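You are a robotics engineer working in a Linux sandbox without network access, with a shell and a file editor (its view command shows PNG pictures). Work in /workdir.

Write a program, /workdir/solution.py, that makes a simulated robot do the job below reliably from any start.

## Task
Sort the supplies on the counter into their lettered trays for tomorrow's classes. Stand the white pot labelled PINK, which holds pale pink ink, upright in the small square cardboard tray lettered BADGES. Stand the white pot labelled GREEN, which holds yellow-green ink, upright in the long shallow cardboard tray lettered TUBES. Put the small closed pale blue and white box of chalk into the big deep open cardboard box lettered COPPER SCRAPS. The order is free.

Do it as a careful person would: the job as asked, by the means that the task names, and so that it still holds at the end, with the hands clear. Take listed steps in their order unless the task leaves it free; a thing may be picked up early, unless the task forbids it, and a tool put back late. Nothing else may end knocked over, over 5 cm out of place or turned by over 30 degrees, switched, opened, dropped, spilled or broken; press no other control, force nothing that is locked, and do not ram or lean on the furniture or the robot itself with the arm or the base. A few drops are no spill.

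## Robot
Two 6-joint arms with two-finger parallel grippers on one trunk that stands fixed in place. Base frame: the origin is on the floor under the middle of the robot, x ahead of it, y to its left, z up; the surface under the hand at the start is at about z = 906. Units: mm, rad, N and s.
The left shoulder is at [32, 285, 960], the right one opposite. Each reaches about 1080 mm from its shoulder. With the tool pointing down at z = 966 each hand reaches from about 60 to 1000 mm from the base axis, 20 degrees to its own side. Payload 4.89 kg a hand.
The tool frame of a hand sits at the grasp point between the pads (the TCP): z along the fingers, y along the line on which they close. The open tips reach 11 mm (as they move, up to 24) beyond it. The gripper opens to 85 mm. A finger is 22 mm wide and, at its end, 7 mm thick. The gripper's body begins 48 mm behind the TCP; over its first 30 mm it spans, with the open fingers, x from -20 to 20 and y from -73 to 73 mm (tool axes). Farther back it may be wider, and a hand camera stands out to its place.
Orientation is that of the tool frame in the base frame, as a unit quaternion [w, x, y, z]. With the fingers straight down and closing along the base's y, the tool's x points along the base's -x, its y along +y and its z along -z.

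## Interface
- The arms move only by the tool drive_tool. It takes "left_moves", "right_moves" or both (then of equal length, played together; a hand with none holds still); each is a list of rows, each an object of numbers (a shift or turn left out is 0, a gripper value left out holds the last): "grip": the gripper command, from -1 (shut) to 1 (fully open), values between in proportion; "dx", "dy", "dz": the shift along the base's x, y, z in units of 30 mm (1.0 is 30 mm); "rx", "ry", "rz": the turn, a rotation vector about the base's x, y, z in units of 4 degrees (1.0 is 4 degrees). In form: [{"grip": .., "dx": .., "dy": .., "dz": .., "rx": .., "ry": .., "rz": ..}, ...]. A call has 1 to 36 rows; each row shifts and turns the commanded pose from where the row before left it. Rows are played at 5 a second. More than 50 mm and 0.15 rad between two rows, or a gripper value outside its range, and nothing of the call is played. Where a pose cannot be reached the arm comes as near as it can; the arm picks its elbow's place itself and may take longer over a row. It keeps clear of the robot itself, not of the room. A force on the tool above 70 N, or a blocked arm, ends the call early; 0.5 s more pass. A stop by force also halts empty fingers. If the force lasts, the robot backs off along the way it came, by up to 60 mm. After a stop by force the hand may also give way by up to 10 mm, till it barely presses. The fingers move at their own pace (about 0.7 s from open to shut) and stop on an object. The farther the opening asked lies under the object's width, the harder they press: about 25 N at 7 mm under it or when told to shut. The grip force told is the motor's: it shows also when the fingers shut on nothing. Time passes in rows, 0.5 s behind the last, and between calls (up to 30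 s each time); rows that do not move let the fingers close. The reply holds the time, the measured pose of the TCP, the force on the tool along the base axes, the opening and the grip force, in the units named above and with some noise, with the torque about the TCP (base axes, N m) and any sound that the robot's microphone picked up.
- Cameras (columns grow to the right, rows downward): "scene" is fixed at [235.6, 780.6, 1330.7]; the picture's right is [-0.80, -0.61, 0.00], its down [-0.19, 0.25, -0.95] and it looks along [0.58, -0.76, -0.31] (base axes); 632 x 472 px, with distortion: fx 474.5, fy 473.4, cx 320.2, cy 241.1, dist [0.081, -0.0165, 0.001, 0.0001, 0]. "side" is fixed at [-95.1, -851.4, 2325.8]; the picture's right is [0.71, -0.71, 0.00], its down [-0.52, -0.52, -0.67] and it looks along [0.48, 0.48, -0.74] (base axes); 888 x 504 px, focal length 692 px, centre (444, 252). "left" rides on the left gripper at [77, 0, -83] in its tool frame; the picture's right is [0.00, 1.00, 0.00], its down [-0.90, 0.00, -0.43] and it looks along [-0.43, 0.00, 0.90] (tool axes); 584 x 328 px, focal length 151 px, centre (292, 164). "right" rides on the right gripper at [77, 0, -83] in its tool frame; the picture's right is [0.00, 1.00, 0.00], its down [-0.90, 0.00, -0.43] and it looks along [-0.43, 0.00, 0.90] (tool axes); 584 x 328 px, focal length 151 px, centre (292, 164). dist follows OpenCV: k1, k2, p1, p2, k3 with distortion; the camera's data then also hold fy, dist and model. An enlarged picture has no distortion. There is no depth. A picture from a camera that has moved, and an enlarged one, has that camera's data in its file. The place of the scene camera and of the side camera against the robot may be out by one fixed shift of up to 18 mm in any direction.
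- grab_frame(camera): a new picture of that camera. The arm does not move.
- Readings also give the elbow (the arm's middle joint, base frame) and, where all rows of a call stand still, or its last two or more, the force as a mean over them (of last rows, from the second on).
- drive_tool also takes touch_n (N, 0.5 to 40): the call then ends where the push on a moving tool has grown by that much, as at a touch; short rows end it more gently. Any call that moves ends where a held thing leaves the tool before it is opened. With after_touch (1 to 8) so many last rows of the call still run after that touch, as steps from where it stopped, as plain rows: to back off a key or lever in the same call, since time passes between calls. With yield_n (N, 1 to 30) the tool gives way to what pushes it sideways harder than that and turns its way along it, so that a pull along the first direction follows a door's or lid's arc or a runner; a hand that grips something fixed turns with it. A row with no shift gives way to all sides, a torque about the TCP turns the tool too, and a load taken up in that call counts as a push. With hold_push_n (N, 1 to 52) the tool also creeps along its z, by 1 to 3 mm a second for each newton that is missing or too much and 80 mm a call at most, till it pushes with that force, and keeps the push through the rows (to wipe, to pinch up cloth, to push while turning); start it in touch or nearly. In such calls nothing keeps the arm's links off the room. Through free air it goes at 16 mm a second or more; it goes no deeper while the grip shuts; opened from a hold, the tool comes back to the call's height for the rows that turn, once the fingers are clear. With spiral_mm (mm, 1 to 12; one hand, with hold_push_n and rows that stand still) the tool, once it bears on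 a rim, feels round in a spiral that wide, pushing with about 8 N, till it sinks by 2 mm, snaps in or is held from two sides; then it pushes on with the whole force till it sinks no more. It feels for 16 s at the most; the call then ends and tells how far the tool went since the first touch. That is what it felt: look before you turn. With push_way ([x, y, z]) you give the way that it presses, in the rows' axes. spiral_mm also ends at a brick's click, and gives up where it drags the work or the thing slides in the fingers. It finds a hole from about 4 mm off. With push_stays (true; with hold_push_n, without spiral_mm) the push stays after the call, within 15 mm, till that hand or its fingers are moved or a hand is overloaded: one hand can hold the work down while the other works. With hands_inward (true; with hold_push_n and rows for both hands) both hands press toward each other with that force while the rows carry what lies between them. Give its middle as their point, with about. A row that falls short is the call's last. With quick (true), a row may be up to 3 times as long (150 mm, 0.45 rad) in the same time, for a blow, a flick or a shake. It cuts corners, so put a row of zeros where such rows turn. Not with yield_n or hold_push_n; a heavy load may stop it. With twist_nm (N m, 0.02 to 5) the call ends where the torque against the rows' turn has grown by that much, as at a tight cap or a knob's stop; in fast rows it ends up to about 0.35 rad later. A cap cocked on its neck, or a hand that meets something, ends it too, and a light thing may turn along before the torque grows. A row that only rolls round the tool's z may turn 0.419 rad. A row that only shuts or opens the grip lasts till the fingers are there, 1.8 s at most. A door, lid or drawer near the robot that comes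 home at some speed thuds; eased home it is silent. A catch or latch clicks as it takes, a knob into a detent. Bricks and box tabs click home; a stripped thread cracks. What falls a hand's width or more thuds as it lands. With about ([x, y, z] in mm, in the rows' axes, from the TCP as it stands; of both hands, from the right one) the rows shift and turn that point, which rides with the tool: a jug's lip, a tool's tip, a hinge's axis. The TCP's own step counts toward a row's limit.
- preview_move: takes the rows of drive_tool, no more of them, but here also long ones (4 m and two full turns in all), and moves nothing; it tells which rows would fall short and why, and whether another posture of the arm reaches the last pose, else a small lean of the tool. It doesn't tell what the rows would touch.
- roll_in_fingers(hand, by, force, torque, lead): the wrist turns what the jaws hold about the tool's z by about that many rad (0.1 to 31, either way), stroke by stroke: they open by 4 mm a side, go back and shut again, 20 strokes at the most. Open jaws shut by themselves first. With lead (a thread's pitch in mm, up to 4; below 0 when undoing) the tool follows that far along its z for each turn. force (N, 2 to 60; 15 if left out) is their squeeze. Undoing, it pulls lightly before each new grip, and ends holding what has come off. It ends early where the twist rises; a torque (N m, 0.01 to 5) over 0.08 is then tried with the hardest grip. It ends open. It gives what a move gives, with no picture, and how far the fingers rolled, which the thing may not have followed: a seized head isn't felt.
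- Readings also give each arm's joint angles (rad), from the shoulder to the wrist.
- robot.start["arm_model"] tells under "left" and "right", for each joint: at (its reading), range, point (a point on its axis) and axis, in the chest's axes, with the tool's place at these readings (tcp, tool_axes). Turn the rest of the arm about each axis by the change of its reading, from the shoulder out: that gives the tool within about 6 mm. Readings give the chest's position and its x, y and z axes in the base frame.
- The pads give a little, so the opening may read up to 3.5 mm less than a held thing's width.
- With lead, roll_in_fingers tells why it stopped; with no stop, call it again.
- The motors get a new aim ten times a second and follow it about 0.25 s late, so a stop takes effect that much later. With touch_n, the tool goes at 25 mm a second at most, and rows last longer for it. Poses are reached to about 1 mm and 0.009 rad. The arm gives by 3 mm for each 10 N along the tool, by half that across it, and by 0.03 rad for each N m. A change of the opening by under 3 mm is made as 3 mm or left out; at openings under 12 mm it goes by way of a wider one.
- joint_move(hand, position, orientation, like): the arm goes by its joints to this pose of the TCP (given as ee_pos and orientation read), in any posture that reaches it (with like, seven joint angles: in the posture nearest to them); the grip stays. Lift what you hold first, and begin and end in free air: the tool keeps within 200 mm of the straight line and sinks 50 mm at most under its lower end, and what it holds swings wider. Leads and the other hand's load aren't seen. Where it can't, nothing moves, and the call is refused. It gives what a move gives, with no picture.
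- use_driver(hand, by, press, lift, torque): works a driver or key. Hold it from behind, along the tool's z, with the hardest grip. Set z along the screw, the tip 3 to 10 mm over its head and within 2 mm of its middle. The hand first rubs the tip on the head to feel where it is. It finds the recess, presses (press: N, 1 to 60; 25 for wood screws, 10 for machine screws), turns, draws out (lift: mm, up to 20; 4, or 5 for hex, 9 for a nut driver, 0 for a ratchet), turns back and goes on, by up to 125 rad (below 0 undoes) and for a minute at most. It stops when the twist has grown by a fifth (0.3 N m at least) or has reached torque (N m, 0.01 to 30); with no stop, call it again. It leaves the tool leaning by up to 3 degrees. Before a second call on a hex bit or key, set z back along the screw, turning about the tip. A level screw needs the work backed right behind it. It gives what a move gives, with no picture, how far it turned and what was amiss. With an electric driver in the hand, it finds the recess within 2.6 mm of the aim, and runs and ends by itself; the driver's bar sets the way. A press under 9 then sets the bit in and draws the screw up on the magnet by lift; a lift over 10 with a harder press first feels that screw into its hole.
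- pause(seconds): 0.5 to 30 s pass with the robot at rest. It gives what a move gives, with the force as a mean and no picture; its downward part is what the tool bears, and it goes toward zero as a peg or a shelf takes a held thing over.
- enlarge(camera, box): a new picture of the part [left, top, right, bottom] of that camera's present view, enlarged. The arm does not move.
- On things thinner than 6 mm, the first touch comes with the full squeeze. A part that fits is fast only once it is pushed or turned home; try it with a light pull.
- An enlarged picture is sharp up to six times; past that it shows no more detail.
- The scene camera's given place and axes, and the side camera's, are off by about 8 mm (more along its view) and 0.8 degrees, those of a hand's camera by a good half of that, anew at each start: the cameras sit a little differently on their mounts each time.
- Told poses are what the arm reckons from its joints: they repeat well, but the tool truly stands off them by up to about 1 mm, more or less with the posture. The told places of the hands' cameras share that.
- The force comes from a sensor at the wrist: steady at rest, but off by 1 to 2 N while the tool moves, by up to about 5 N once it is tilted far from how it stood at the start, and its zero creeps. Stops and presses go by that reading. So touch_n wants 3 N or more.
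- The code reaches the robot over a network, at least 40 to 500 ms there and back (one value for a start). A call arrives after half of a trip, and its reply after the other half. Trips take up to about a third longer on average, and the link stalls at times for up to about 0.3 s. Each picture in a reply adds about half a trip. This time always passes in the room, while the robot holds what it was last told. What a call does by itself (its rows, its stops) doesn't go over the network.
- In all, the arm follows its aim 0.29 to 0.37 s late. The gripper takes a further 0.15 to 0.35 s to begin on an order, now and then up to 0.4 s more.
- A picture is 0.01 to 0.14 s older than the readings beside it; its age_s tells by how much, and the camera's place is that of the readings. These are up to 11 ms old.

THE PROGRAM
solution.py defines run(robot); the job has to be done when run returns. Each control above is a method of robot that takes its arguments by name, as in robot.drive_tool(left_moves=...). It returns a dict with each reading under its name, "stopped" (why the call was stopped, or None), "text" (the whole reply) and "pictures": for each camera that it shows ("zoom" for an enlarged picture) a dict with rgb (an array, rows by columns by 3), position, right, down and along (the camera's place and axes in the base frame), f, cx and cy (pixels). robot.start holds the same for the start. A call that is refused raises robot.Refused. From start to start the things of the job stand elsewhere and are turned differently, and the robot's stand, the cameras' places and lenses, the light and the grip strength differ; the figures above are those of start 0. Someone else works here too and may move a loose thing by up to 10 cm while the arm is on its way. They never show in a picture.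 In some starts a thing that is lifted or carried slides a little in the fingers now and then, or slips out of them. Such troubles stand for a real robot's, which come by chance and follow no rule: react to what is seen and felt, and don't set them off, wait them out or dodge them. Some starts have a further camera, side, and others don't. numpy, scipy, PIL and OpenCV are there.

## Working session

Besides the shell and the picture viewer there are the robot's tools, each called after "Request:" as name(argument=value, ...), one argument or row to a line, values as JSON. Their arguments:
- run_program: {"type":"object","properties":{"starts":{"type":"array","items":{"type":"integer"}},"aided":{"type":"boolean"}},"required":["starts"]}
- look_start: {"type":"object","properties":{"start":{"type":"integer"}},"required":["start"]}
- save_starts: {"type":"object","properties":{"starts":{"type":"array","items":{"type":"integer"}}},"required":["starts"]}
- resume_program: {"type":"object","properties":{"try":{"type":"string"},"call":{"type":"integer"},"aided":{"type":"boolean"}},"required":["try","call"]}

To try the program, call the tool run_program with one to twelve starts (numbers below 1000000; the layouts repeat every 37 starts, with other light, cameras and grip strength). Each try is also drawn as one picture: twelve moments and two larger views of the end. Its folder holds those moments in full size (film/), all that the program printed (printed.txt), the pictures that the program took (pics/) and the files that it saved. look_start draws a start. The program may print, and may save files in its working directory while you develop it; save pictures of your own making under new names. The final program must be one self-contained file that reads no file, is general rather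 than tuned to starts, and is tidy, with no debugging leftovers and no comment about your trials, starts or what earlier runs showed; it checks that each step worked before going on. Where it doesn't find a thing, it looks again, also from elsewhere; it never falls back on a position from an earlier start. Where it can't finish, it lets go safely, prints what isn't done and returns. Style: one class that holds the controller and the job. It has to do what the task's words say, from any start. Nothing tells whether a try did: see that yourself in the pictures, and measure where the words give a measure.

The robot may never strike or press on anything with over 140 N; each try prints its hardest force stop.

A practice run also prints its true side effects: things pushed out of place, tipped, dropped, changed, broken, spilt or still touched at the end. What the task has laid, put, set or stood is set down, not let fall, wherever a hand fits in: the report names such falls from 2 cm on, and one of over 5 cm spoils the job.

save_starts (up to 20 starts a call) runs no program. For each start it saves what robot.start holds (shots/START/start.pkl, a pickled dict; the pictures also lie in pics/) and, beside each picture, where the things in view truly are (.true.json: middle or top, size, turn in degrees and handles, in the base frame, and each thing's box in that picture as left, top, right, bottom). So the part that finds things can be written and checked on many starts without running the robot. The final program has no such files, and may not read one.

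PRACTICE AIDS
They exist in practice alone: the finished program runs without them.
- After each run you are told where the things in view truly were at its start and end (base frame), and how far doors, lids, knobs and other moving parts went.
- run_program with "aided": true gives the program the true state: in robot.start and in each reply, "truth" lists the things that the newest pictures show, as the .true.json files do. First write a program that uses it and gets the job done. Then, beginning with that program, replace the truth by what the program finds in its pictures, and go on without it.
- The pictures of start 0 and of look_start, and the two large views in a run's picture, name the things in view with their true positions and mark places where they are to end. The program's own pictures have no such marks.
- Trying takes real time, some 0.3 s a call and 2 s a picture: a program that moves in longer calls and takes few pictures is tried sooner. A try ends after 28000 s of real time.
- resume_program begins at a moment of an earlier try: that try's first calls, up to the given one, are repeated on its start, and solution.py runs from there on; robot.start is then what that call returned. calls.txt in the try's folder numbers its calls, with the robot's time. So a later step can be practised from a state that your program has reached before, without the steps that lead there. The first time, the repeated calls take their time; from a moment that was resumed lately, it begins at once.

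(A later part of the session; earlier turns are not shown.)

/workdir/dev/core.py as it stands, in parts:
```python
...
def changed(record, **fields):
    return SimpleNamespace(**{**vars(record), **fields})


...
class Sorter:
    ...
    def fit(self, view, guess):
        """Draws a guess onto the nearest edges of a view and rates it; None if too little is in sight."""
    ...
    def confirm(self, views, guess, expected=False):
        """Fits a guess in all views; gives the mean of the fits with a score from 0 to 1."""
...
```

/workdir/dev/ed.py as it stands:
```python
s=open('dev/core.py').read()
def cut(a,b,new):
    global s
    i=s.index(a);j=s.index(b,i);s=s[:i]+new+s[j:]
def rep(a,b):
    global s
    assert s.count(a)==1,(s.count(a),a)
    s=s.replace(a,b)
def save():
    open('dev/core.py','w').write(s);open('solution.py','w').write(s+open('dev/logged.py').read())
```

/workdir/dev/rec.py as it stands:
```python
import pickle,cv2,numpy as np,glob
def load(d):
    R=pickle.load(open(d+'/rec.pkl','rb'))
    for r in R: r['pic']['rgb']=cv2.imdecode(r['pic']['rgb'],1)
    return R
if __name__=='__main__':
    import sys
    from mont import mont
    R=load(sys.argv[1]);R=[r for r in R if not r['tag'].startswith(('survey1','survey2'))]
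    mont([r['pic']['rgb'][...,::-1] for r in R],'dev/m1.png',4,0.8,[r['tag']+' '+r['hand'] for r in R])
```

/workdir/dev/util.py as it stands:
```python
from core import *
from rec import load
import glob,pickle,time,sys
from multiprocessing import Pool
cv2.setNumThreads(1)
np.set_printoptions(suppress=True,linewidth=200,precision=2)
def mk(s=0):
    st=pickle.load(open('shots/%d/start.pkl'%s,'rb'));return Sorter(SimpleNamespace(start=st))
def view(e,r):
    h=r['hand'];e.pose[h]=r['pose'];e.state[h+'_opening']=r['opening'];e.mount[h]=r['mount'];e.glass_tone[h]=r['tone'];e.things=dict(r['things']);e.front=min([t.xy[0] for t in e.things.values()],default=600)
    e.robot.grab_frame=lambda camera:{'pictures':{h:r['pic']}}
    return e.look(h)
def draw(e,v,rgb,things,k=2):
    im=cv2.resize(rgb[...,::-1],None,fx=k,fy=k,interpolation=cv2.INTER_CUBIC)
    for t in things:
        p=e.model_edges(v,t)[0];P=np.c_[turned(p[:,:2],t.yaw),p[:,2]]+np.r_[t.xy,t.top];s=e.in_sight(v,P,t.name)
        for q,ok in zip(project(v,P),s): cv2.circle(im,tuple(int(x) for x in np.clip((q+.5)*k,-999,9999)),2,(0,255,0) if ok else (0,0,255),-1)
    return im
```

```bash
cd /workdir && sed -n 420,1100p dev/core.py | head -c 29000
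```

```text
                seen &= outside(item, points[:, :2]) > 0
        return coloured(thing.name, sample(view.tone, project(view, points)))[seen]

    def confirm(self, views, guess, expected=False):
        """Fits a guess in all views; gives the mean of the fits with a score from 0 to 1."""
        fits = [(view, fit) for view in views if (fit := self.fit(view, guess))]
        if not fits:
            return changed(guess, score=0.0, seen=0.0)
        hits = np.concatenate([self.colour_hits(view, fit) for view, fit in fits])
        colour = (hits.sum() + 5 * expected) / (len(hits) + 5)
        seen = sum(fit.seen for _, fit in fits)
        match = sum(fit.seen * fit.match for _, fit in fits) / (seen + (0 if expected else 0.12 * len(views)))
        state = np.average([np.r_[fit.xy, fit.top, fit.yaw] for _, fit in fits], 0,
                           [fit.detail + 1e-30 for _, fit in fits])
        return changed(guess, xy=state[:2], top=state[2], yaw=state[3], seen=seen, score=match * min(1, colour / 0.4))

    def find(self, views, name):
        """The best place for the named thing in the views; unless it is lost, near where it was."""
        known = self.things.get(name)
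        sizes = [SIZES[name]] + [CHALK_ON_END] * (name == CHALK and self.tries[CHALK] > 0)
        guesses = [known] if known else []
        for view, size in itertools.product(views, sizes):
            for guess in self.guesses(view, SimpleNamespace(name=name, size=size)):
                if name in self.lost or np.linalg.norm(guess.xy - known.xy) < 150:
                    guesses.append(guess)
        found = [self.confirm(views, changed(guess, top=self.resting_top(guess)), guess is known) for guess in guesses]
        best = max(found, key=lambda thing: thing.score)
        return changed(best, top=self.resting_top(best))

    def survey(self, first):
        """Looks over the counter with both hands, from one place after another till all is found."""
        self.unseen = list(SIZES)
        for k, least in enumerate((0.5, 0.47, 0.44)):
            self.travel(LOOKOUTS[(first + k) % len(LOOKOUTS)])
            views = [self.look(hand, box) for hand in HANDS for box in (None, COUNTER_ZOOM)]
            for name in list(self.unseen):
                thing = self.find(views, name)
                if thing.score > least * (0.75 if name == JAR else 1):
                    self.things[name] = thing
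                    self.unseen.remove(name)
                    self.lost.discard(name)
                    self.front = min(self.front, thing.xy[0])
            if not self.unseen:
                return

    def seek(self, view, name):
        """Finds a thing anew in one close view, near where it was; tells whether it did."""
        thing = self.find([view], name)
        found = thing.score > (0.5 if name == JAR else 0.62) and thing.seen > 0.4
        if found:
            self.things[name] = thing
        return found

    def keep_track(self, view, name):
        """Seeks a thing if the view shows it gone from its place; tells whether its place is known."""
        still = self.confirm([view], self.things[name], expected=True)
        return not still.seen or still.score > 0.3 or self.seek(view, name)

    # Planning

    def arm_balls(self, hand, poses):
        """Balls round wrist and forearm, the reach to spare and the wrist's winding, for each pose."""
        axes, base = tool_axes(poses), self.base[hand]
        inward = WRIST_SIDE if hand == "right" else -WRIST_SIDE
        wrist = poses[:, :3] - TOOL * axes[:, :, 2]
        out = (wrist - base)[:, :2] @ [1, 1j]
        heading = np.angle(out) - np.arcsin(np.clip(inward / np.abs(out), -1, 1))
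        across = at_height(turned(np.array([0.0, 1.0]), heading), 0.0)
        link = unit(np.cross(axes[:, :, 2], across))
        bend = wrist - WRIST_LINK * link
        cuff = bend - inward * across
        span, chord = np.linalg.norm(cuff - base, axis=1, keepdims=True), unit(cuff - base)
        along = (span ** 2 + UPPER_ARM ** 2 - FOREARM ** 2) / (2 * span)
        elbow = base + along * chord + np.sqrt(np.maximum(UPPER_ARM ** 2 - along ** 2, 0)) * np.cross(chord, across)
        roll = np.arctan2(-(axes[:, :, 1] * link).sum(1), -(axes[:, :, 0] * link).sum(1))
        wound = poses[:, 3] - heading
        centres = [wrist - 15 * axes[:, :, 2], bend, *np.linspace(cuff, elbow, 8)[:6]]
        return (np.stack(centres, 1), np.repeat([55.0, 42.0], [3, 5]),
                UPPER_ARM + FOREARM - span[:, 0], np.abs(wound + wrapped(roll - wound)))

    @staticmethod
    def hand_balls(poses, opening):
        """Balls round the gripper, its camera and its fingers, for each pose."""
        tip, half = tip_reach(opening), opening / 2
        balls = [(0, 0, z, 40) for z in (-88, -120, -160, -200)] + [(83, 0, -96, 24), (55, 0, -110, 14)]
        for x, y in itertools.product((-1, 1), repeat=2):
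            balls += [(6 * x, (half + 3) * y, tip - 5, 6), (5 * x, (half + 6) * y, tip - 18, 8),
                      (5 * x, (half + 7) * y, tip - 32, 8), (6 * x, (half + 19) * y, tip - 52, 12),
                      (6 * x, (34 + 2 * half / 3) * y, tip / 2 - 71, 12), (6 * x, (48 + half / 3) * y, -90, 13)]
        balls = np.array(balls, float)
        return poses[:, None, :3] + balls[:, :3] @ tool_axes(poses).transpose(0, 2, 1), balls[:, 3]

    def pose_cost(self, hand, poses, opening, handled=None):
        """Grows as a pose nears the room, a thing other than the handled one or the arm's limits."""
        arm, arm_radii, spare, wound = self.arm_balls(hand, poses)
        tool, tool_radii = self.hand_balls(poses, opening)
        centres, radii = np.concatenate([arm, tool], 1), np.r_[arm_radii, tool_radii]
        gaps = [centres[..., 2] - COUNTER]
        gaps += [np.linalg.norm(np.maximum(corner - centres, 0), axis=-1) for corner in OVERHANGS]
        for thing in self.things.values():
            if thing.name != handled:
                beside = outside(thing, centres[..., :2])
                if thing.name in TRAYS:
                    beside = np.maximum(beside, -beside - CARD)
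                gaps.append(np.hypot(np.maximum(beside, 0), np.maximum(centres[..., 2] - thing.top, 0)))
        gap = (np.min(gaps, 0) - radii).min(1)
        strains = np.maximum([(30 - gap) / 7, (30 - spare) / 12, (wound - 2.75) / 0.08], 0)
        return (strains ** 2).sum(0) + BLOCKED * ((gap < 0) | (spare < 3) | (wound > 2.95))

    def route(self, start, goal, opening, bulge, load=None):
        """Poses from over start to over goal, bowed by bulge and raised to clear all that lies between."""
        share = np.linspace(0, 1, 50)
        poses = start + np.outer(share, goal - start)
        poses[:, :3] += np.outer(np.sin(np.pi * share), bulge)
        centres, radii = self.hand_balls(poses, opening)
        margins = np.full(len(radii), CLEARANCE)
        if load:
            foot = load.xy + turned(outline(load, 15)[0], load.yaw) - start[:2]
            foot = at_height(turned(foot, poses[:, 3:4] - start[3]), load.top - load.size[2] - start[2])
            centres = np.concatenate([centres, poses[:, None, :3] + foot], 1)
            radii, margins = np.r_[radii, np.zeros(foot.shape[1])], np.r_[margins, np.full(foot.shape[1], SAG_CLEARANCE)]
        ground = np.full(centres.shape[:2], COUNTER + CLEARANCE)
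        for thing in self.things.values():
            if not (load and thing.name == load.name):
                near = outside(thing, centres[..., :2]) < radii + CLEARANCE
                ground = np.maximum(ground, (thing.top + margins) * near)
        needed = poses[:, 2] + (ground + radii - centres[..., 2]).max(1)
        way = np.r_[0, np.cumsum(np.linalg.norm(np.diff(poses * [1, 1, 0, 100, 100, 0], axis=0), axis=1))]
        poses[:, 2] = np.maximum(poses[:, 2], (needed - 2 * np.abs(way[:, None] - way)).max(1))
        return poses

    @staticmethod
    def holds(item):
        """Ways to hold an item: the TCP's offset from the middle of its foot, and the tool's lean."""
        if item.name in POTS:
            for pitch, side in itertools.product(np.radians([-20, -28, -36, -44]), (-1, 1)):
                offset = [13 * np.tan(pitch) - 24 * np.sin(pitch), -44 * side,
                          item.size[2] - 26 + 24 * np.cos(pitch) - 11 * np.sin(pitch)]
                yield SimpleNamespace(offset=np.array(offset), lean=(pitch, 0.06 * side), opening=POT_OPEN,
                                      cost=3 * pitch ** 2)
        else:
            for pitch, back in itertools.product(np.radians([-36, -28, -18, 18, 28, 36]), (0, -14, 14, 28)):
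                depth = 35 * np.cos(pitch) - 20 * abs(np.sin(pitch))  # keeps the knuckles off the box
                offset = [3 * np.sin(pitch) - back * np.sign(pitch), 0, item.size[2] - depth]
                yield SimpleNamespace(offset=np.array(offset), lean=(pitch, 0), opening=OPEN,
                                      cost=3 * pitch ** 2 + 2 * (pitch > 0) + (back / 9) ** 2)

    @staticmethod
    def hold_poses(hold, xy, floor, yaws):
        """Poses of the tool that has, in that hold, an item standing at xy on the floor."""
        places = at_height(xy + turned(hold.offset[:2], yaws), floor + hold.offset[2])
        return np.column_stack([places, yaws, np.tile(hold.lean, (len(yaws), 1))])

    def placings(self, hand, item, hold):
        """Poses that stand the held item in its tray, and their costs."""
        tray = self.things[JOB[item.name]]
        room = np.divide(tray.size[:2], 2) - CARD - item.size[1] / 2 - 12
        yaws = np.arange(-4, 4, 0.15)
        yaws = yaws[np.cos(yaws) * np.sign(hold.lean[0]) > 0.4]
        grid = np.array(list(itertools.product(np.linspace(-1, 1, 7), np.linspace(-1, 1, 5), yaws)))
        spots, yaws = tray.xy + turned(grid[:, :2] * room, tray.yaw), grid[:, 2]
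        margin = -outside(tray, spots[:, None] + turned(outline(item, 15)[0], yaws[:, None])).max(1) - CARD
        poses = self.hold_poses(hold, spots, COUNTER + FLOORS[tray.name], yaws)
        costs = (np.maximum(40 - margin, 0) / 10) ** 2 + (5 if item.name == CHALK else 0.3) * (grid[:, :2] ** 2).sum(1)
        fitting = margin >= min(8, margin.max())
        poses, costs = poses[fitting], costs[fitting]
        for lift in (0, tray.size[2] + 20):
            costs += self.pose_cost(hand, poses + lift * UP, hold.opening, item.name)
        return poses, costs

    def carry_route(self, plan, start, goal, load):
        """The cost and the poses of the best way for a load: over the counter and round other things."""
        others = [thing for thing in self.things.values() if thing.name not in (load.name, JOB[load.name])]
        options = []
        for bend in np.linspace(-0.4, 0.4, 9):
            bulge = np.r_[bend * turned(goal[:2] - start[:2], np.pi / 2), 0]
            path = self.route(start, goal, plan.hold.opening, bulge, load)
            middle = path[:, :2] + turned(load.xy - start[:2], path[:, 3] - start[3])
            risk = sum(np.maximum(55 - outside(thing, middle), 0).mean() / 2 for thing in others)
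            risk += np.maximum(self.front - 10 - middle[:, 0], 0).mean()
            strain = self.pose_cost(plan.hand, path, plan.hold.opening, load.name).max()
            options.append((strain + risk + (path[:, 2].mean() - goal[2]) / 12 + 4 * abs(bend), path))
        return min(options, key=lambda option: option[0])

    def plan(self, item, hands=HANDS):
        """The best hand, hold, grasp and placing for an item, or None if there is none."""
        yaws = np.arange(-4, 4, 0.1) if item.name in POTS else wrapped(item.yaw, np.pi) + np.pi * np.arange(-1, 2)
        starts = []
        for hand, hold in itertools.product(hands, self.holds(item)):
            poses = self.hold_poses(hold, item.xy, item.top - item.size[2], yaws)
            costs = sum(self.pose_cost(hand, poses + lift * UP, hold.opening, item.name) for lift in (0, HOVER))
            costs += hold.cost + 0.1 * np.abs(yaws - self.pose[hand][3]) + 1 - np.sign(hold.lean[0]) * np.cos(yaws)
            if costs.min() < BLOCKED:
                starts.append((hand, hold, poses, costs))
        plans, cheapest = [], BLOCKED
        for hand, hold, poses, costs in sorted(starts, key=lambda start: start[3].min()):
            if costs.min() < cheapest:
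                places, place_costs = self.placings(hand, item, hold)
                total = costs[:, None] + place_costs + 0.5 * (yaws[:, None] - places[:, 3]) ** 2
                i, j = np.unravel_index(total.argmin(), total.shape)
                plan = SimpleNamespace(item=item, hand=hand, hold=hold, grasp=poses[i], place=places[j])
                plan.cost = total[i, j] + self.carry_route(plan, plan.grasp, plan.place, item)[0]
                if plan.cost < BLOCKED:
                    plans.append(plan)
                    cheapest = min(cheapest, total[i, j])
        return min(plans, key=lambda plan: plan.cost, default=None)

    # The job

    def line_up(self, plan):
        """Hovers over the item, following it, till a new view finds it where the last did."""
        hand, name = plan.hand, plan.item.name
        self.grip(hand, plan.hold.opening)
        for _ in range(6):
            if not self.travel({hand: plan.grasp + HOVER * UP}):
                return None
            view = self.look(hand)
            if not self.seek(view, name):
                self.lost.add(name)
                return None
            for other in self.things.keys() - {name}:
                self.keep_track(view, other)
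            item = self.things[name]
            shift = np.linalg.norm(item.xy - plan.item.xy)
            turn = 0 if name in POTS else wrapped(item.yaw - plan.item.yaw, np.pi)
            grasp = self.hold_poses(plan.hold, item.xy, item.top - item.size[2], plan.grasp[3:4] + turn)
            blocked = self.pose_cost(hand, grasp, plan.hold.opening, name)[0] >= BLOCKED
            if blocked or shift > 12 or abs(turn) > 0.1 or item.size != plan.item.size:
                plan = self.plan(item, (hand,))
                if not plan:
                    return None
            else:
                plan = changed(plan, item=item, grasp=grasp[0])
                if shift < 3 and abs(turn) < 0.03:
                    return plan
        return None

    def look_at_load(self, plan):
        """Finds the item between the fingers and how far it has sagged; unseen, it counts as very low."""
        pose, offset, view = self.pose[plan.hand], plan.hold.offset, self.look(plan.hand)
        taken = changed(plan.item, xy=pose[:2] - turned(offset[:2], pose[3]), yaw=pose[3],
                        top=pose[2] - offset[2] + plan.item.size[2])
        fits = [self.confirm([view], changed(taken, top=taken.top - sag), expected=True) for sag in (0, 8, 16, 24)]
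        load = max(fits, key=lambda fit: fit.score + fit.top / 300 - np.linalg.norm(fit.xy - taken.xy) / 30)
        if load.score < 0.45:
            load = changed(taken, top=taken.top - 35)
        elif self.state[plan.hand + "_opening"] < RIM_PINCH:
            load.top = min(load.top, taken.top - 18)
        self.things[load.name], self.sag = load, taken.top - load.top
        return view

    def holding(self, plan):
        least = 1.5 if plan.item.name in POTS else 68
        return self.state[plan.hand + "_opening"] > least and self.state[plan.hand + "_grasp_force"] > 3

    def pick_up(self, plan):
        """Lowers the fingers round the item and closes them; tells whether they hold it."""
        hand, name = plan.hand, plan.item.name
        self.move({hand: plan.grasp + (HOVER - 8) * UP}, step=10)
        if not self.move({hand: plan.grasp}, step=4, touch_n=4) and self.pose[hand][2] > plan.grasp[2] + 4:
            return False
        self.look_at_load(plan)
        if self.sag > 12 and self.tries[name] < 3:
            return False
        if name in POTS:
            return self.grip(hand, 0) < 14 and self.holding(plan)
        for squeeze in (8, 14):
            self.grip(hand, plan.item.size[1] - squeeze)
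            if self.state[hand + "_grasp_force"] > 18:
                break
        return self.holding(plan)

    def landing(self, plan):
        """The pose that stands the load on the counter right under it, or None if that spot is taken."""
        load, pose = self.things[plan.item.name], self.pose[plan.hand].copy()
        pose[2] = COUNTER + plan.hold.offset[2]
        foot = load.xy + turned(outline(load, 15)[0], load.yaw)
        room = min(outside(thing, foot).min() for thing in self.things.values() if thing is not load)
        free = room > 25 and load.xy[0] > self.front
        return pose if free and self.pose_cost(plan.hand, pose[None], plan.hold.opening, load.name)[0] < 10 else None

    def carry(self, plan, goal):
        """Carries the load to over the goal in stages, looking at it after each; tells whether it got there.

        It stops once the load has left the fingers, or has slid far while its refuge is the nearer place.
        """
        hand, name, first_sag = plan.hand, plan.item.name, self.sag
        path = self.carry_route(plan, self.pose[hand], goal, self.things[name])[1]
        stages = np.array_split(path, 1 + int(np.linalg.norm(np.diff(path[:, :3], axis=0), axis=1).sum() / 100))
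        if path[0, 2] > self.pose[hand][2] + 15:
            stages.insert(0, self.pose[hand] + CLEARANCE * UP)
        for stage in stages:
            self.move({hand: stage + max(self.sag - first_sag, 0) * UP}, step=20, turn=0.1)
            if not self.holding(plan):
                return False
            stopped = self.state["stopped"]
            self.look_at_load(plan)
            landing = self.landing(plan)
            if landing is not None:
                self.refuge = landing
            back, on = (np.linalg.norm((pose - self.pose[hand])[:2]) for pose in (self.refuge, goal))
            if stopped or (self.sag > 12 and back < on and self.tries[name] < 4):
                return False
        return on < 12

    def lower(self, plan, floor):
        """Lowers the load till it is felt to stand; tells whether that is on the floor, not on a wall."""
        hand = plan.hand
        goal = self.pose[hand] + (floor + plan.hold.offset[2] - self.pose[hand][2]) * UP
        for _ in range(4):
            height = self.pose[hand][2]
            if height > goal[2] + self.sag + 20:
                self.move({hand: goal + (self.sag + 12) * UP}, step=5, touch_n=4)
            else:
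                self.move({hand: goal - 12 * UP}, step=2.5, touch_n=3)
            if not self.holding(plan) or not goal[2] + 4 < self.pose[hand][2] < height - 3:
                break
        return self.pose[hand][2] < goal[2] + self.sag + 22

    def deliver(self, plan):
        """Stands the held item in its tray; tells whether it did."""
        hand, name = plan.hand, plan.item.name
        if not self.carry(plan, plan.place):
            return False
        for _ in range(3):
            if not self.keep_track(self.look_at_load(plan), JOB[name]) and self.tries[name] < 2:
                return False
            pose = self.pose[hand]
            offset = np.r_[turned(pose[:2] - self.things[name].xy, -pose[3]), plan.hold.offset[2]]
            places, costs = self.placings(hand, plan.item, changed(plan.hold, offset=offset))
            costs += (((places - pose) * [0.02, 0.02, 0, 2, 0, 0]) ** 2).sum(1)
            place = places[costs.argmin()]
            there = np.linalg.norm((place - pose) * [1, 1, 0, 60, 0, 0]) < 5
            if costs.min() >= BLOCKED or not (there or self.carry(plan, place)):
                return False
            if self.lower(plan, COUNTER + FLOORS[JOB[name]]):
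                return True
            if not self.holding(plan):
                return False
            self.rise(hand, 25)
        return False

    def put_down(self, plan):
        """Stands the load on the last free spot of the counter that it passed."""
        if np.linalg.norm((self.refuge - self.pose[plan.hand])[:2]) > 5:
            self.carry(plan, self.refuge)
        if self.holding(plan):
            self.lower(plan, COUNTER)

    def transfer(self, plan):
        """One try at an item, which ends with the hand empty and above it."""
        hand, name = plan.hand, plan.item.name
        self.travel({other: PARK[other] for other in HANDS if other != hand})
        plan = self.line_up(plan)
        if plan:
            self.refuge = plan.grasp
            if self.pick_up(plan) and not self.deliver(plan) and self.holding(plan):
                self.put_down(plan)
            self.grip(hand, plan.hold.opening)
            self.rise(hand, HOVER)
            self.things[name].top = self.resting_top(self.things[name])
        self.tries[name] += 1

    def in_place(self, name):
        item, tray = self.things.get(name), self.things.get(JOB[name])
        return bool(item and tray and outside(tray, item.xy) < -35)

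    def sort(self):
        """Moves the easiest item that isn't in its tray, and looks again, till none is left."""
        self.calibrate()
        idle = lookout = 0
        while idle < len(LOOKOUTS):
            self.survey(lookout)
            left = [name for name in JOB if not self.in_place(name) and self.tries[name] < MOST_TRIES]
            if not left:
                return
            known = [self.things[name] for name in left if name in self.things and JOB[name] in self.things]
            plans = [plan for plan in map(self.plan, known) if plan]
            if plans:
                self.transfer(min(plans, key=lambda plan: plan.cost + 5 * self.tries[plan.item.name]))
            else:
                idle += 1
                self.lost.update(SIZES)
            lookout = lookout + 1 if self.lost & JOB.keys() else 0

    def work(self):
        try:
            self.sort()
        except self.robot.Refused as refusal:
            print("The robot refused a call:", refusal)
        left = [name for name in JOB if name in self.unseen or not self.in_place(name)]
        for name in left:
            print(f"Not done: the {name} was not seen standing in the {JOB[name]}.")
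        if not left:
            print("Done: both pots and the chalk box are in their trays.")


def run(robot):
    Sorter(robot).work()
```

```bash
cd /workdir && cat dev/logged.py && cat dev/sagtest.py && cat dev/anom.py && ls; ls runs 2>/dev/null | tail -30
```

```text
import pickle,contextlib,time,traceback
class Tap:
    def __init__(t,robot,s): t.r=robot;t.s=s;t.start=robot.start;t.Refused=robot.Refused
    def __getattr__(t,k): return getattr(t.r,k)
    def pic(t,r,camera,box):
        s=t.s;s.truth(r);p=dict(list(r['pictures'].values())[0]);p['rgb']=cv2.imencode('.png',p['rgb'])[1]
        tag=[f.name for f in traceback.extract_stack() if f.name not in('look','pic','enlarge','grab_frame','<listcomp>')][-1]
        s.rec.append(dict(tag=tag+' '+s.cur,hand=camera,box=box,pic=p,pose=s.pose[camera].copy(),opening=s.state[camera+'_opening'],truth=dict(s.T),things=dict(s.things),mount=s.mount[camera].copy(),tone=s.glass_tone.get(camera,0)))
        if tag!='calibrate' and not box: print('  pic',len(s.rec)-1,tag,camera,end='\n'*(tag!='look_at_load'))
        return r
    def enlarge(t,camera,box): return t.pic(t.r.enlarge(camera=camera,box=box),camera,box)
    def grab_frame(t,camera): return t.pic(t.r.grab_frame(camera=camera),camera,None)
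class Logged(Sorter):
    def __init__(s,robot):
        s.rec=[];s.T={};s.quiet=True;s.cur=''
        super().__init__(Tap(robot,s));s.quiet=False
    def truth(s,reply):
        for t in reply.get('truth') or []:
            n={'badge box':BADGES,'tube box':TUBES,'small cardboard box':SCRAPS}.get(t['name'],t['name'])
            c=np.array(t.get('centre',t.get('top')))
            if n=='mixing pot':
                P=[u for u in reply['truth'] if u['name']=='mixing pot']
                n=POTS[P.index(t)] if len(P)==2 else min(POTS,key=lambda k:np.linalg.norm(s.T[k].xy-c[:2]))
            if n in SIZES:
                new=SimpleNamespace(name=n,xy=c[:2],yaw=np.radians(t['yaw']),size=SIZES[n],top=t['foot_top_z'][1] if 'centre' in t else 906.+SIZES[n][2],tilt=t.get('tilt',0),z=c[2])
                old=s.T.get(n)
                if old and (np.linalg.norm(old.xy-new.xy)>2 or abs(old.top-new.top)>1.5):
                    h=min(HANDS,key=lambda h:np.linalg.norm(s.pose[h][:3]-c))
                    print('      ~',n,c,t['yaw'],'tilt',new.tilt,'rel',np.r_[turned(c[:2]-s.pose[h][:2],-s.pose[h][3]),c[2]-s.pose[h][2]].round(0))
                s.T[n]=new
    def read(s,r):
        old=dict(s.pose);o=s.state
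        super().read(r)
        for h in HANDS:
            if not s.quiet and (np.abs(old[h]-s.pose[h]).max()>0.6 or abs(o[h+'_opening']-r[h+'_opening'])>1):
                print(r['time'],h[0],s.pose[h][:3].round(0),s.pose[h][3:].round(2),'Fz',r[h+'_ft_force'][2],'o',r[h+'_opening'],r[h+'_grasp_force'])
        x=[('touch' if 'as much as was asked' in l else l[:200]) for l in r['text'].split('\n') if not l.startswith(('left_','right_','time','chest','left joints','right joints'))]
        if x: print('   !!',x)
        s.truth(r)
    def err(s,f):
        t=s.T.get(f.name)
        return '' if not t else 'err %s %.1f'%((f.xy-t.xy).round(1),0 if f.name in ROUND else np.degrees(wrapped(f.yaw-t.yaw,np.pi/(1+(f.name==BADGES)))))
    def find(s,views,name,**k):
        f=super().find(views,name,**k)
        if f.seen: print('    find',len(views),name,f.xy.round(0),'%.0f h%d score %.2f seen %.2f'%(np.degrees(f.yaw),f.size[2],f.score,f.seen),s.err(f))
        return f
    def confirm(s,views,guess,expected=False):
        f=super().confirm(views,guess,expected)
        if traceback.extract_stack(limit=2)[0].name=='keep_track' and f.seen and f.score<.5: print('    track',f.name,'score %.2f seen %.2f'%(f.score,f.seen),s.err(f))
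        return f
    def look_at_load(s,plan):
        v=super().look_at_load(plan);f=s.things[plan.item.name];t=s.T.get(f.name)
        print('    load',f.name,'sag %.1f'%s.sag,'true %.1f'%(f.top+s.sag-t.z-t.size[2]/2) if t else '','score %.2f'%f.score,s.err(f));return v
    def put_down(s,plan): print('PUT DOWN');super().put_down(plan)
    def plan(s,item,*a):
        p=super().plan(item,*a)
        print('  plan',item.name,p and (p.hand,p.hold.offset.round(0),p.grasp[3:5].round(2),p.place[:4].round(1),round(p.cost)))
        return p
    def transfer(s,plan):
        s.cur=plan.item.name;print('TRANSFER',s.cur);super().transfer(plan)
    def calibrate(s):
        super().calibrate();print('mount',{h:m.round(3) for h,m in s.mount.items()},s.glass_tone)
def run(robot):
    with open('log.txt','w') as f, contextlib.redirect_stdout(f):
        np.set_printoptions(suppress=True,linewidth=200,precision=3)
        s=Logged(robot)
        try: s.work()
        finally: pickle.dump(s.rec,open('rec.pkl','wb'))
    print(s.tries,open('log.txt').read().split('\n')[-2])
from util import *
def one(d):
    R=load(d);e=mk();out=[]
    for k,r in enumerate(R):
        tag,_,n=r['tag'].partition(' ')
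        if tag in('pick_up','deliver','look_at_load') and r['truth'][n].tilt<10:
            v=view(e,r);t=r['truth'][n];t=changed(t,top=t.z+t.size[2]/2+.3)
            for sag in(0,6,14,22):
                taken=changed(t,top=t.top+sag,xy=t.xy+np.random.normal(0,1.2,2));F=[]
                for s in (0,8,16,24):
                    f=changed(taken,top=taken.top-s);row=[]
                    for _ in range(1): f=e.confirm([v],f,True);row.append((taken.top-f.top,f.score,np.linalg.norm(f.xy-taken.xy)))
                    F.append(row)
                out.append((n[:3],sag,np.array(F)))
    return out
if __name__=='__main__':
    with Pool(2) as p: O=sum(p.map(one,sorted(glob.glob('runs/00[569]_*'))),[])
    for pen in (15,30,60):
      for prior in (150,300,1000):
        row=[]
        for key in sorted({o[:2] for o in O}):
            a=np.array([F[np.argmax(F[:,0,1]-F[:,0,0]/prior-F[:,0,2]/pen),0,0]-s for n,s,F in O if (n,s)==key]);row.append('%s%d %.0f..%.0f'%(key[0][0],key[1],a.min(),a.max()))
        print(pen,prior,' '.join(row))
import sys,re,glob
for d in sorted(glob.glob('runs/'+sys.argv[1]+'*'),key=lambda d:int(d.split('start')[1])):
    out=[];cur='';t=''
    for l in open(d+'/log.txt'):
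        l=l.strip()
        if re.match(r'\d+\.\d [lr] ',l): t=l.split()[0]
        if l.startswith('TRANSFER'): cur=l[9:]
        bad=l.startswith('PUT') or (l.startswith('!!') and l!="!! ['touch']") or 'None' in l or l.startswith('Not done')
        if l.startswith('~') and (not l.startswith('~ '+cur) or int(re.search(r'tilt (\d+)',l)[1])>5): bad=True
        m=re.search(r'load .* sag (\S+) (?:true (\S+))?',l)
        if m and (float(m[1])>10 or m[2] and abs(float(m[1])-float(m[2]))>7): bad=True
        m=re.match(r'find 4 (.*?) \[.*score (\S+) seen \S+(?: err \[(.*)\])?',l)
        if m and (float(m[2])<(.42 if 'jar' in m[1] else .57) or m[3] and max(abs(float(x)) for x in m[3].split())>7): bad=True
        m=re.match(r'find 1 (.*?) \[.*score (\S+) seen \S+(?: err \[(.*)\])?',l)
        if m and (m[1]!=cur or float(m[2])<.75 or m[3] and max(abs(float(x)) for x in m[3].split())>3): bad=True
        if bad: out.append('   %s %s: %s'%(cur[:3],t,l[:130]))
    if out: print(d);print('\n'.join(out[:14]))
dev
pics
runs
shots
solution.py
start0
007_start39
008_start38
009_start17
009_start18
009_start19
009_start39
010_start41
010_start42
010_start43
010_start44
010_start45
010_start46
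010_start47
010_start48
010_start49
010_start50
010_start51
010_start52
011_start53
011_start54
011_start55
011_start56
011_start74
011_start75
011_start76
011_start77
011_start78
011_start79
011_start80
011_start81
```

```bash
cd /workdir && python3 - <<'EOF'
import sys;sys.path.insert(0,'dev')
from ed import *
rep("""            return changed(guess, score=0.0, seen=0.0)""","""            return changed(guess, score=0.0, match=0.0, seen=0.0)""")
rep("""        return changed(guess, xy=state[:2], top=state[2], yaw=state[3], seen=seen, score=match * min(1, colour / 0.4))""",
"""        return changed(guess, xy=state[:2], top=state[2], yaw=state[3], seen=seen, match=match,
                       score=match * min(1, colour / 0.4))""")
rep('''gives the mean of the fits with a score from 0 to 1."""''','''gives their mean, rated by edges (match) and with colour (score)."""''')
save()
EOF
cat > dev/heldtest.py <<'EOF'
from util import *
def one(d):
    R=load(d);e=mk();out=[]
    for k,r in enumerate(R):
        tag,_,n=r['tag'].partition(' ')
        if tag=='look_at_load' and r['truth'][n].tilt<10:
            t=r['truth'][n]
            if np.linalg.norm(np.r_[t.xy,t.z]-r['pose'][:3])>90: continue
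            v=view(e,r);t=changed(t,top=t.z+t.size[2]/2+.3)
            f=e.confirm([v],t,True)
            a=np.random.uniform(0,6.3);w=changed(t,xy=t.xy+np.random.uniform(25,100)*np.array([np.cos(a),np.sin(a)]),yaw=t.yaw+np.random.normal(0,.15))
            F=[e.confirm([v],changed(w,top=w.top-s),True) for s in (0,8)]
            out.append((n[:3],d,k,f.score,f.match,max(g.score for g in F),max(g.match for g in F)))
    return out
if __name__=='__main__':
    with Pool(2) as p: O=sum(p.map(one,sorted(glob.glob('runs/01[01]_*'))),[])
    for n in sorted({o[0] for o in O}):
        a=np.array([o[3:] for o in O if o[0]==n]);print(n,len(a));print(np.percentile(a,[0,2,10,50,90,98,100],axis=0).round(2).T)
    print([o[:5] for o in O if o[3]<.5])
EOF
python3 dev/heldtest.py
```

```text
GRE 186
[[0.61 0.76 0.81 0.91 0.96 0.98 1.  ]
 [0.61 0.76 0.81 0.91 0.96 0.98 1.  ]
 [0.   0.   0.   0.06 0.27 0.44 0.48]
 [0.   0.   0.   0.14 0.3  0.44 0.48]]
PIN 179
[[0.47 0.8  0.9  0.94 0.99 1.   1.  ]
 [0.47 0.8  0.9  0.94 0.99 1.   1.  ]
 [0.   0.   0.   0.07 0.22 0.35 0.54]
 [0.   0.   0.   0.14 0.24 0.35 0.54]]
cha 215
[[0.1  0.26 0.72 0.95 0.99 1.   1.  ]
 [0.32 0.71 0.83 0.95 0.99 1.   1.  ]
 [0.   0.   0.02 0.13 0.4  0.58 0.76]
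 [0.   0.   0.07 0.16 0.47 0.6  0.76]]
[('cha', 'runs/011_start56', 46, np.float64(0.37505472355459385), np.float64(0.37505472355459385)), ('cha', 'runs/011_start56', 54, np.float64(0.3165508109892209), np.float64(0.3165508109892209)), ('cha', 'runs/011_start76', 36, np.float64(0.15751438733539702), np.float64(0.9135834465453028)), ('cha', 'runs/011_start76', 38, np.float64(0.3242342930020297), np.float64(0.8253236549142574)), ('cha', 'runs/011_start76', 44, np.float64(0.48142571786392935), np.float64(0.8212556363561149)), ('cha', 'runs/011_start76', 45, np.float64(0.40333071078908933), np.float64(0.8970075007949347)), ('cha', 'runs/011_start76', 48, np.float64(0.26326231821912016), np.float64(0.8672170482512194)), ('cha', 'runs/011_start76', 49, np.float64(0.09673191185503857), np.float64(0.7683277570200207)), ('cha', 'runs/011_start76', 50, np.float64(0.22858211954472968), np.float64(0.8533732463003242)), ('cha', 'runs/011_start76', 51, np.float64(0.2625811523650056), np.float64(0.8587948277349596)), ('cha', 'runs/011_start76', 52, np.float64(0.33603221255578164), np.float64(0.8553547228692624)), ('cha', 'runs/011_start76', 53, np.float64(0.25952219138700827), np.float64(0.8548966304513215)), ('PIN', 'runs/011_start79', 46, np.float64(0.46988279831351887), np.float64(0.46988279831351887))]
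```

```bash
cd /workdir && python3 - <<'EOF'
import sys;sys.path.insert(0,'dev')
from ed import *
rep("key=lambda fit: fit.score + fit.top / 300","key=lambda fit: fit.match + fit.top / 300")
rep("if load.score < 0.45:","if load.match < 0.5:")
save()
EOF
python3 dev/anom.py 011 | head -80
```

```text
runs/011_start53
   GRE 47.8: !! ['stopped in row 6 (right hand): the held thing left the tool; the commanded pose is now the measured one']
runs/011_start56
    7.5: find 4 BADGES tray [985.  69.] 73 h40 score 0.72 seen 3.80 err [-7.7  2.8] 0.1
   GRE 51.8: pic 13 look_at_load right    load GREEN pot sag 18.0 true 18.7 score 0.90 err [-0.8  5.3] 0.0
   GRE 51.8: PUT DOWN
   GRE 64.2: find 4 BADGES tray [985.  69.] 73 h40 score 0.80 seen 3.85 err [-7.6  3.1] 0.0
   PIN 94.8: find 1 PINK pot [ 777. -100.] -0 h80 score 0.65 seen 0.64 err [ 1.4 -1.1] 0.0
   PIN 132.6: find 4 pigment jar [698. 260.] -0 h95 score 0.53 seen 3.00 err [-7.3 -1.2] 0.0
   GRE 190.8: find 4 pigment jar [697. 259.] -0 h95 score 0.53 seen 3.00 err [-8.3 -2. ] 0.0
   cha 223.2: ~ chalk box [795.  85. 952.] 1.0 tilt 6 rel [ -2.  -0. -34.]
   cha 223.2: pic 46 look_at_load left    load chalk box sag 21.1 true 13.2 score 0.54 err [1.1 0.5] 0.5
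   cha 223.2: PUT DOWN
   cha 224.9: ~ chalk box [795.  85. 949.] 1.0 tilt 6 rel [ -2.  -0. -34.]
   cha 231.1: find 4 pigment jar [697. 259.] -0 h95 score 0.53 seen 3.00 err [-7.9 -2.1] 0.0
   cha 267.3: ~ chalk box [798.  85. 951.] 1.0 tilt 8 rel [ -2.  -0. -36.]
   cha 267.3: pic 54 look_at_load left    load chalk box sag 35.0 true 14.9 score 0.95 err [-0.3  0.3] -0.2
runs/011_start74
    7.8: find 4 TUBES tray [ 980. -204.] 166 h50 score 0.68 seen 3.86 err [ 7.5 -4.6] -0.5
   GRE 49.3: pic 13 look_at_load right    load GREEN pot sag 18.0 true 22.9 score 0.91 err [-2.4  2.1] 0.0
   GRE 49.3: PUT DOWN
   GRE 61.6: find 4 TUBES tray [ 979. -204.] 166 h50 score 0.78 seen 3.58 err [ 7.3 -4.8] -0.5
   PIN 124.7: find 4 TUBES tray [ 979. -204.] 166 h50 score 0.76 seen 3.74 err [ 7.4 -5. ] -0.6
   GRE 148.6: find 1 GREEN pot [ 687. -466.] 0 h80 score 0.73 seen 0.58 err [-1.8 -1.9] 0.0
   GRE 190.0: find 4 TUBES tray [ 979. -204.] 166 h50 score 0.76 seen 3.73 err [ 7.5 -5. ] -0.6
   cha 256.8: find 4 TUBES tray [ 979. -204.] 166 h50 score 0.77 seen 3.57 err [ 7.4 -4.7] -0.6
runs/011_start75
   GRE 80.4: find 4 COPPER SCRAPS box [957. 268.] 0 h125 score 0.80 seen 3.08 err [ 7.3 -2.2] 0.2
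   PIN 146.1: find 4 TUBES tray [ 955. -339.] 47 h50 score 0.79 seen 3.33 err [ 7.3 -5.7] -0.6
   cha 217.1: find 4 BADGES tray [922.  31.] 6 h40 score 0.68 seen 3.32 err [ 8.1 -0.6] 0.4
runs/011_start76
   cha 173.0: pic 38 look_at_load left    load chalk box sag 15.0 true 0.8 score 0.51 err [ 3.  -1.2] 1.1
   cha 173.0: PUT DOWN
   cha 217.7: pic 45 look_at_load left    load chalk box sag 8.6 true -0.7 score 0.64 err [ 1.6 -3.5] -4.3
runs/011_start78
   PIN 119.3: find 1 PINK pot [ 789. -232.] 0 h80 score 0.74 seen 0.60 err [0.5 2.8] 0.0
runs/011_start79
   GRE 39.6: find 1 GREEN pot [ 774. -315.] -0 h80 score 0.03 seen 0.64 err [ 85.1 -17.6] 0.0
   PIN 83.9: pic 18 look_at_load right    load PINK pot sag 24.3 true 24.1 score 0.96 err [ 0.5 -0.6] 0.0
   PIN 83.9: PUT DOWN
   cha 197.1: pic 39 look_at_load left    load chalk box sag 26.0 true 25.6 score 0.83 err [0.7 0.1] -0.8
   cha 197.1: PUT DOWN
   PIN 234.0: find 1 chalk box [693. 121.] 89 h120 score 0.32 seen 1.00 err [-42.7  21.4] -22.3
   PIN 243.8: ~ PINK pot [ 767. -120.  956.] 81.0 tilt 13 rel [ -6.  37. -51.]
   PIN 243.8: pic 46 look_at_load right    load PINK pot sag 24.5 true 6.0 score 0.83 err [2.2 0. ] 0.0
   PIN 243.8: PUT DOWN
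   PIN 295.5: !! ['stopped in row 8 (right hand): the held thing left the tool; the commanded pose is now the measured one']
   cha 348.6: pic 63 look_at_load left    load chalk box sag 10.1 true 13.2 score 0.91 err [-2.6  2. ] -0.2
```

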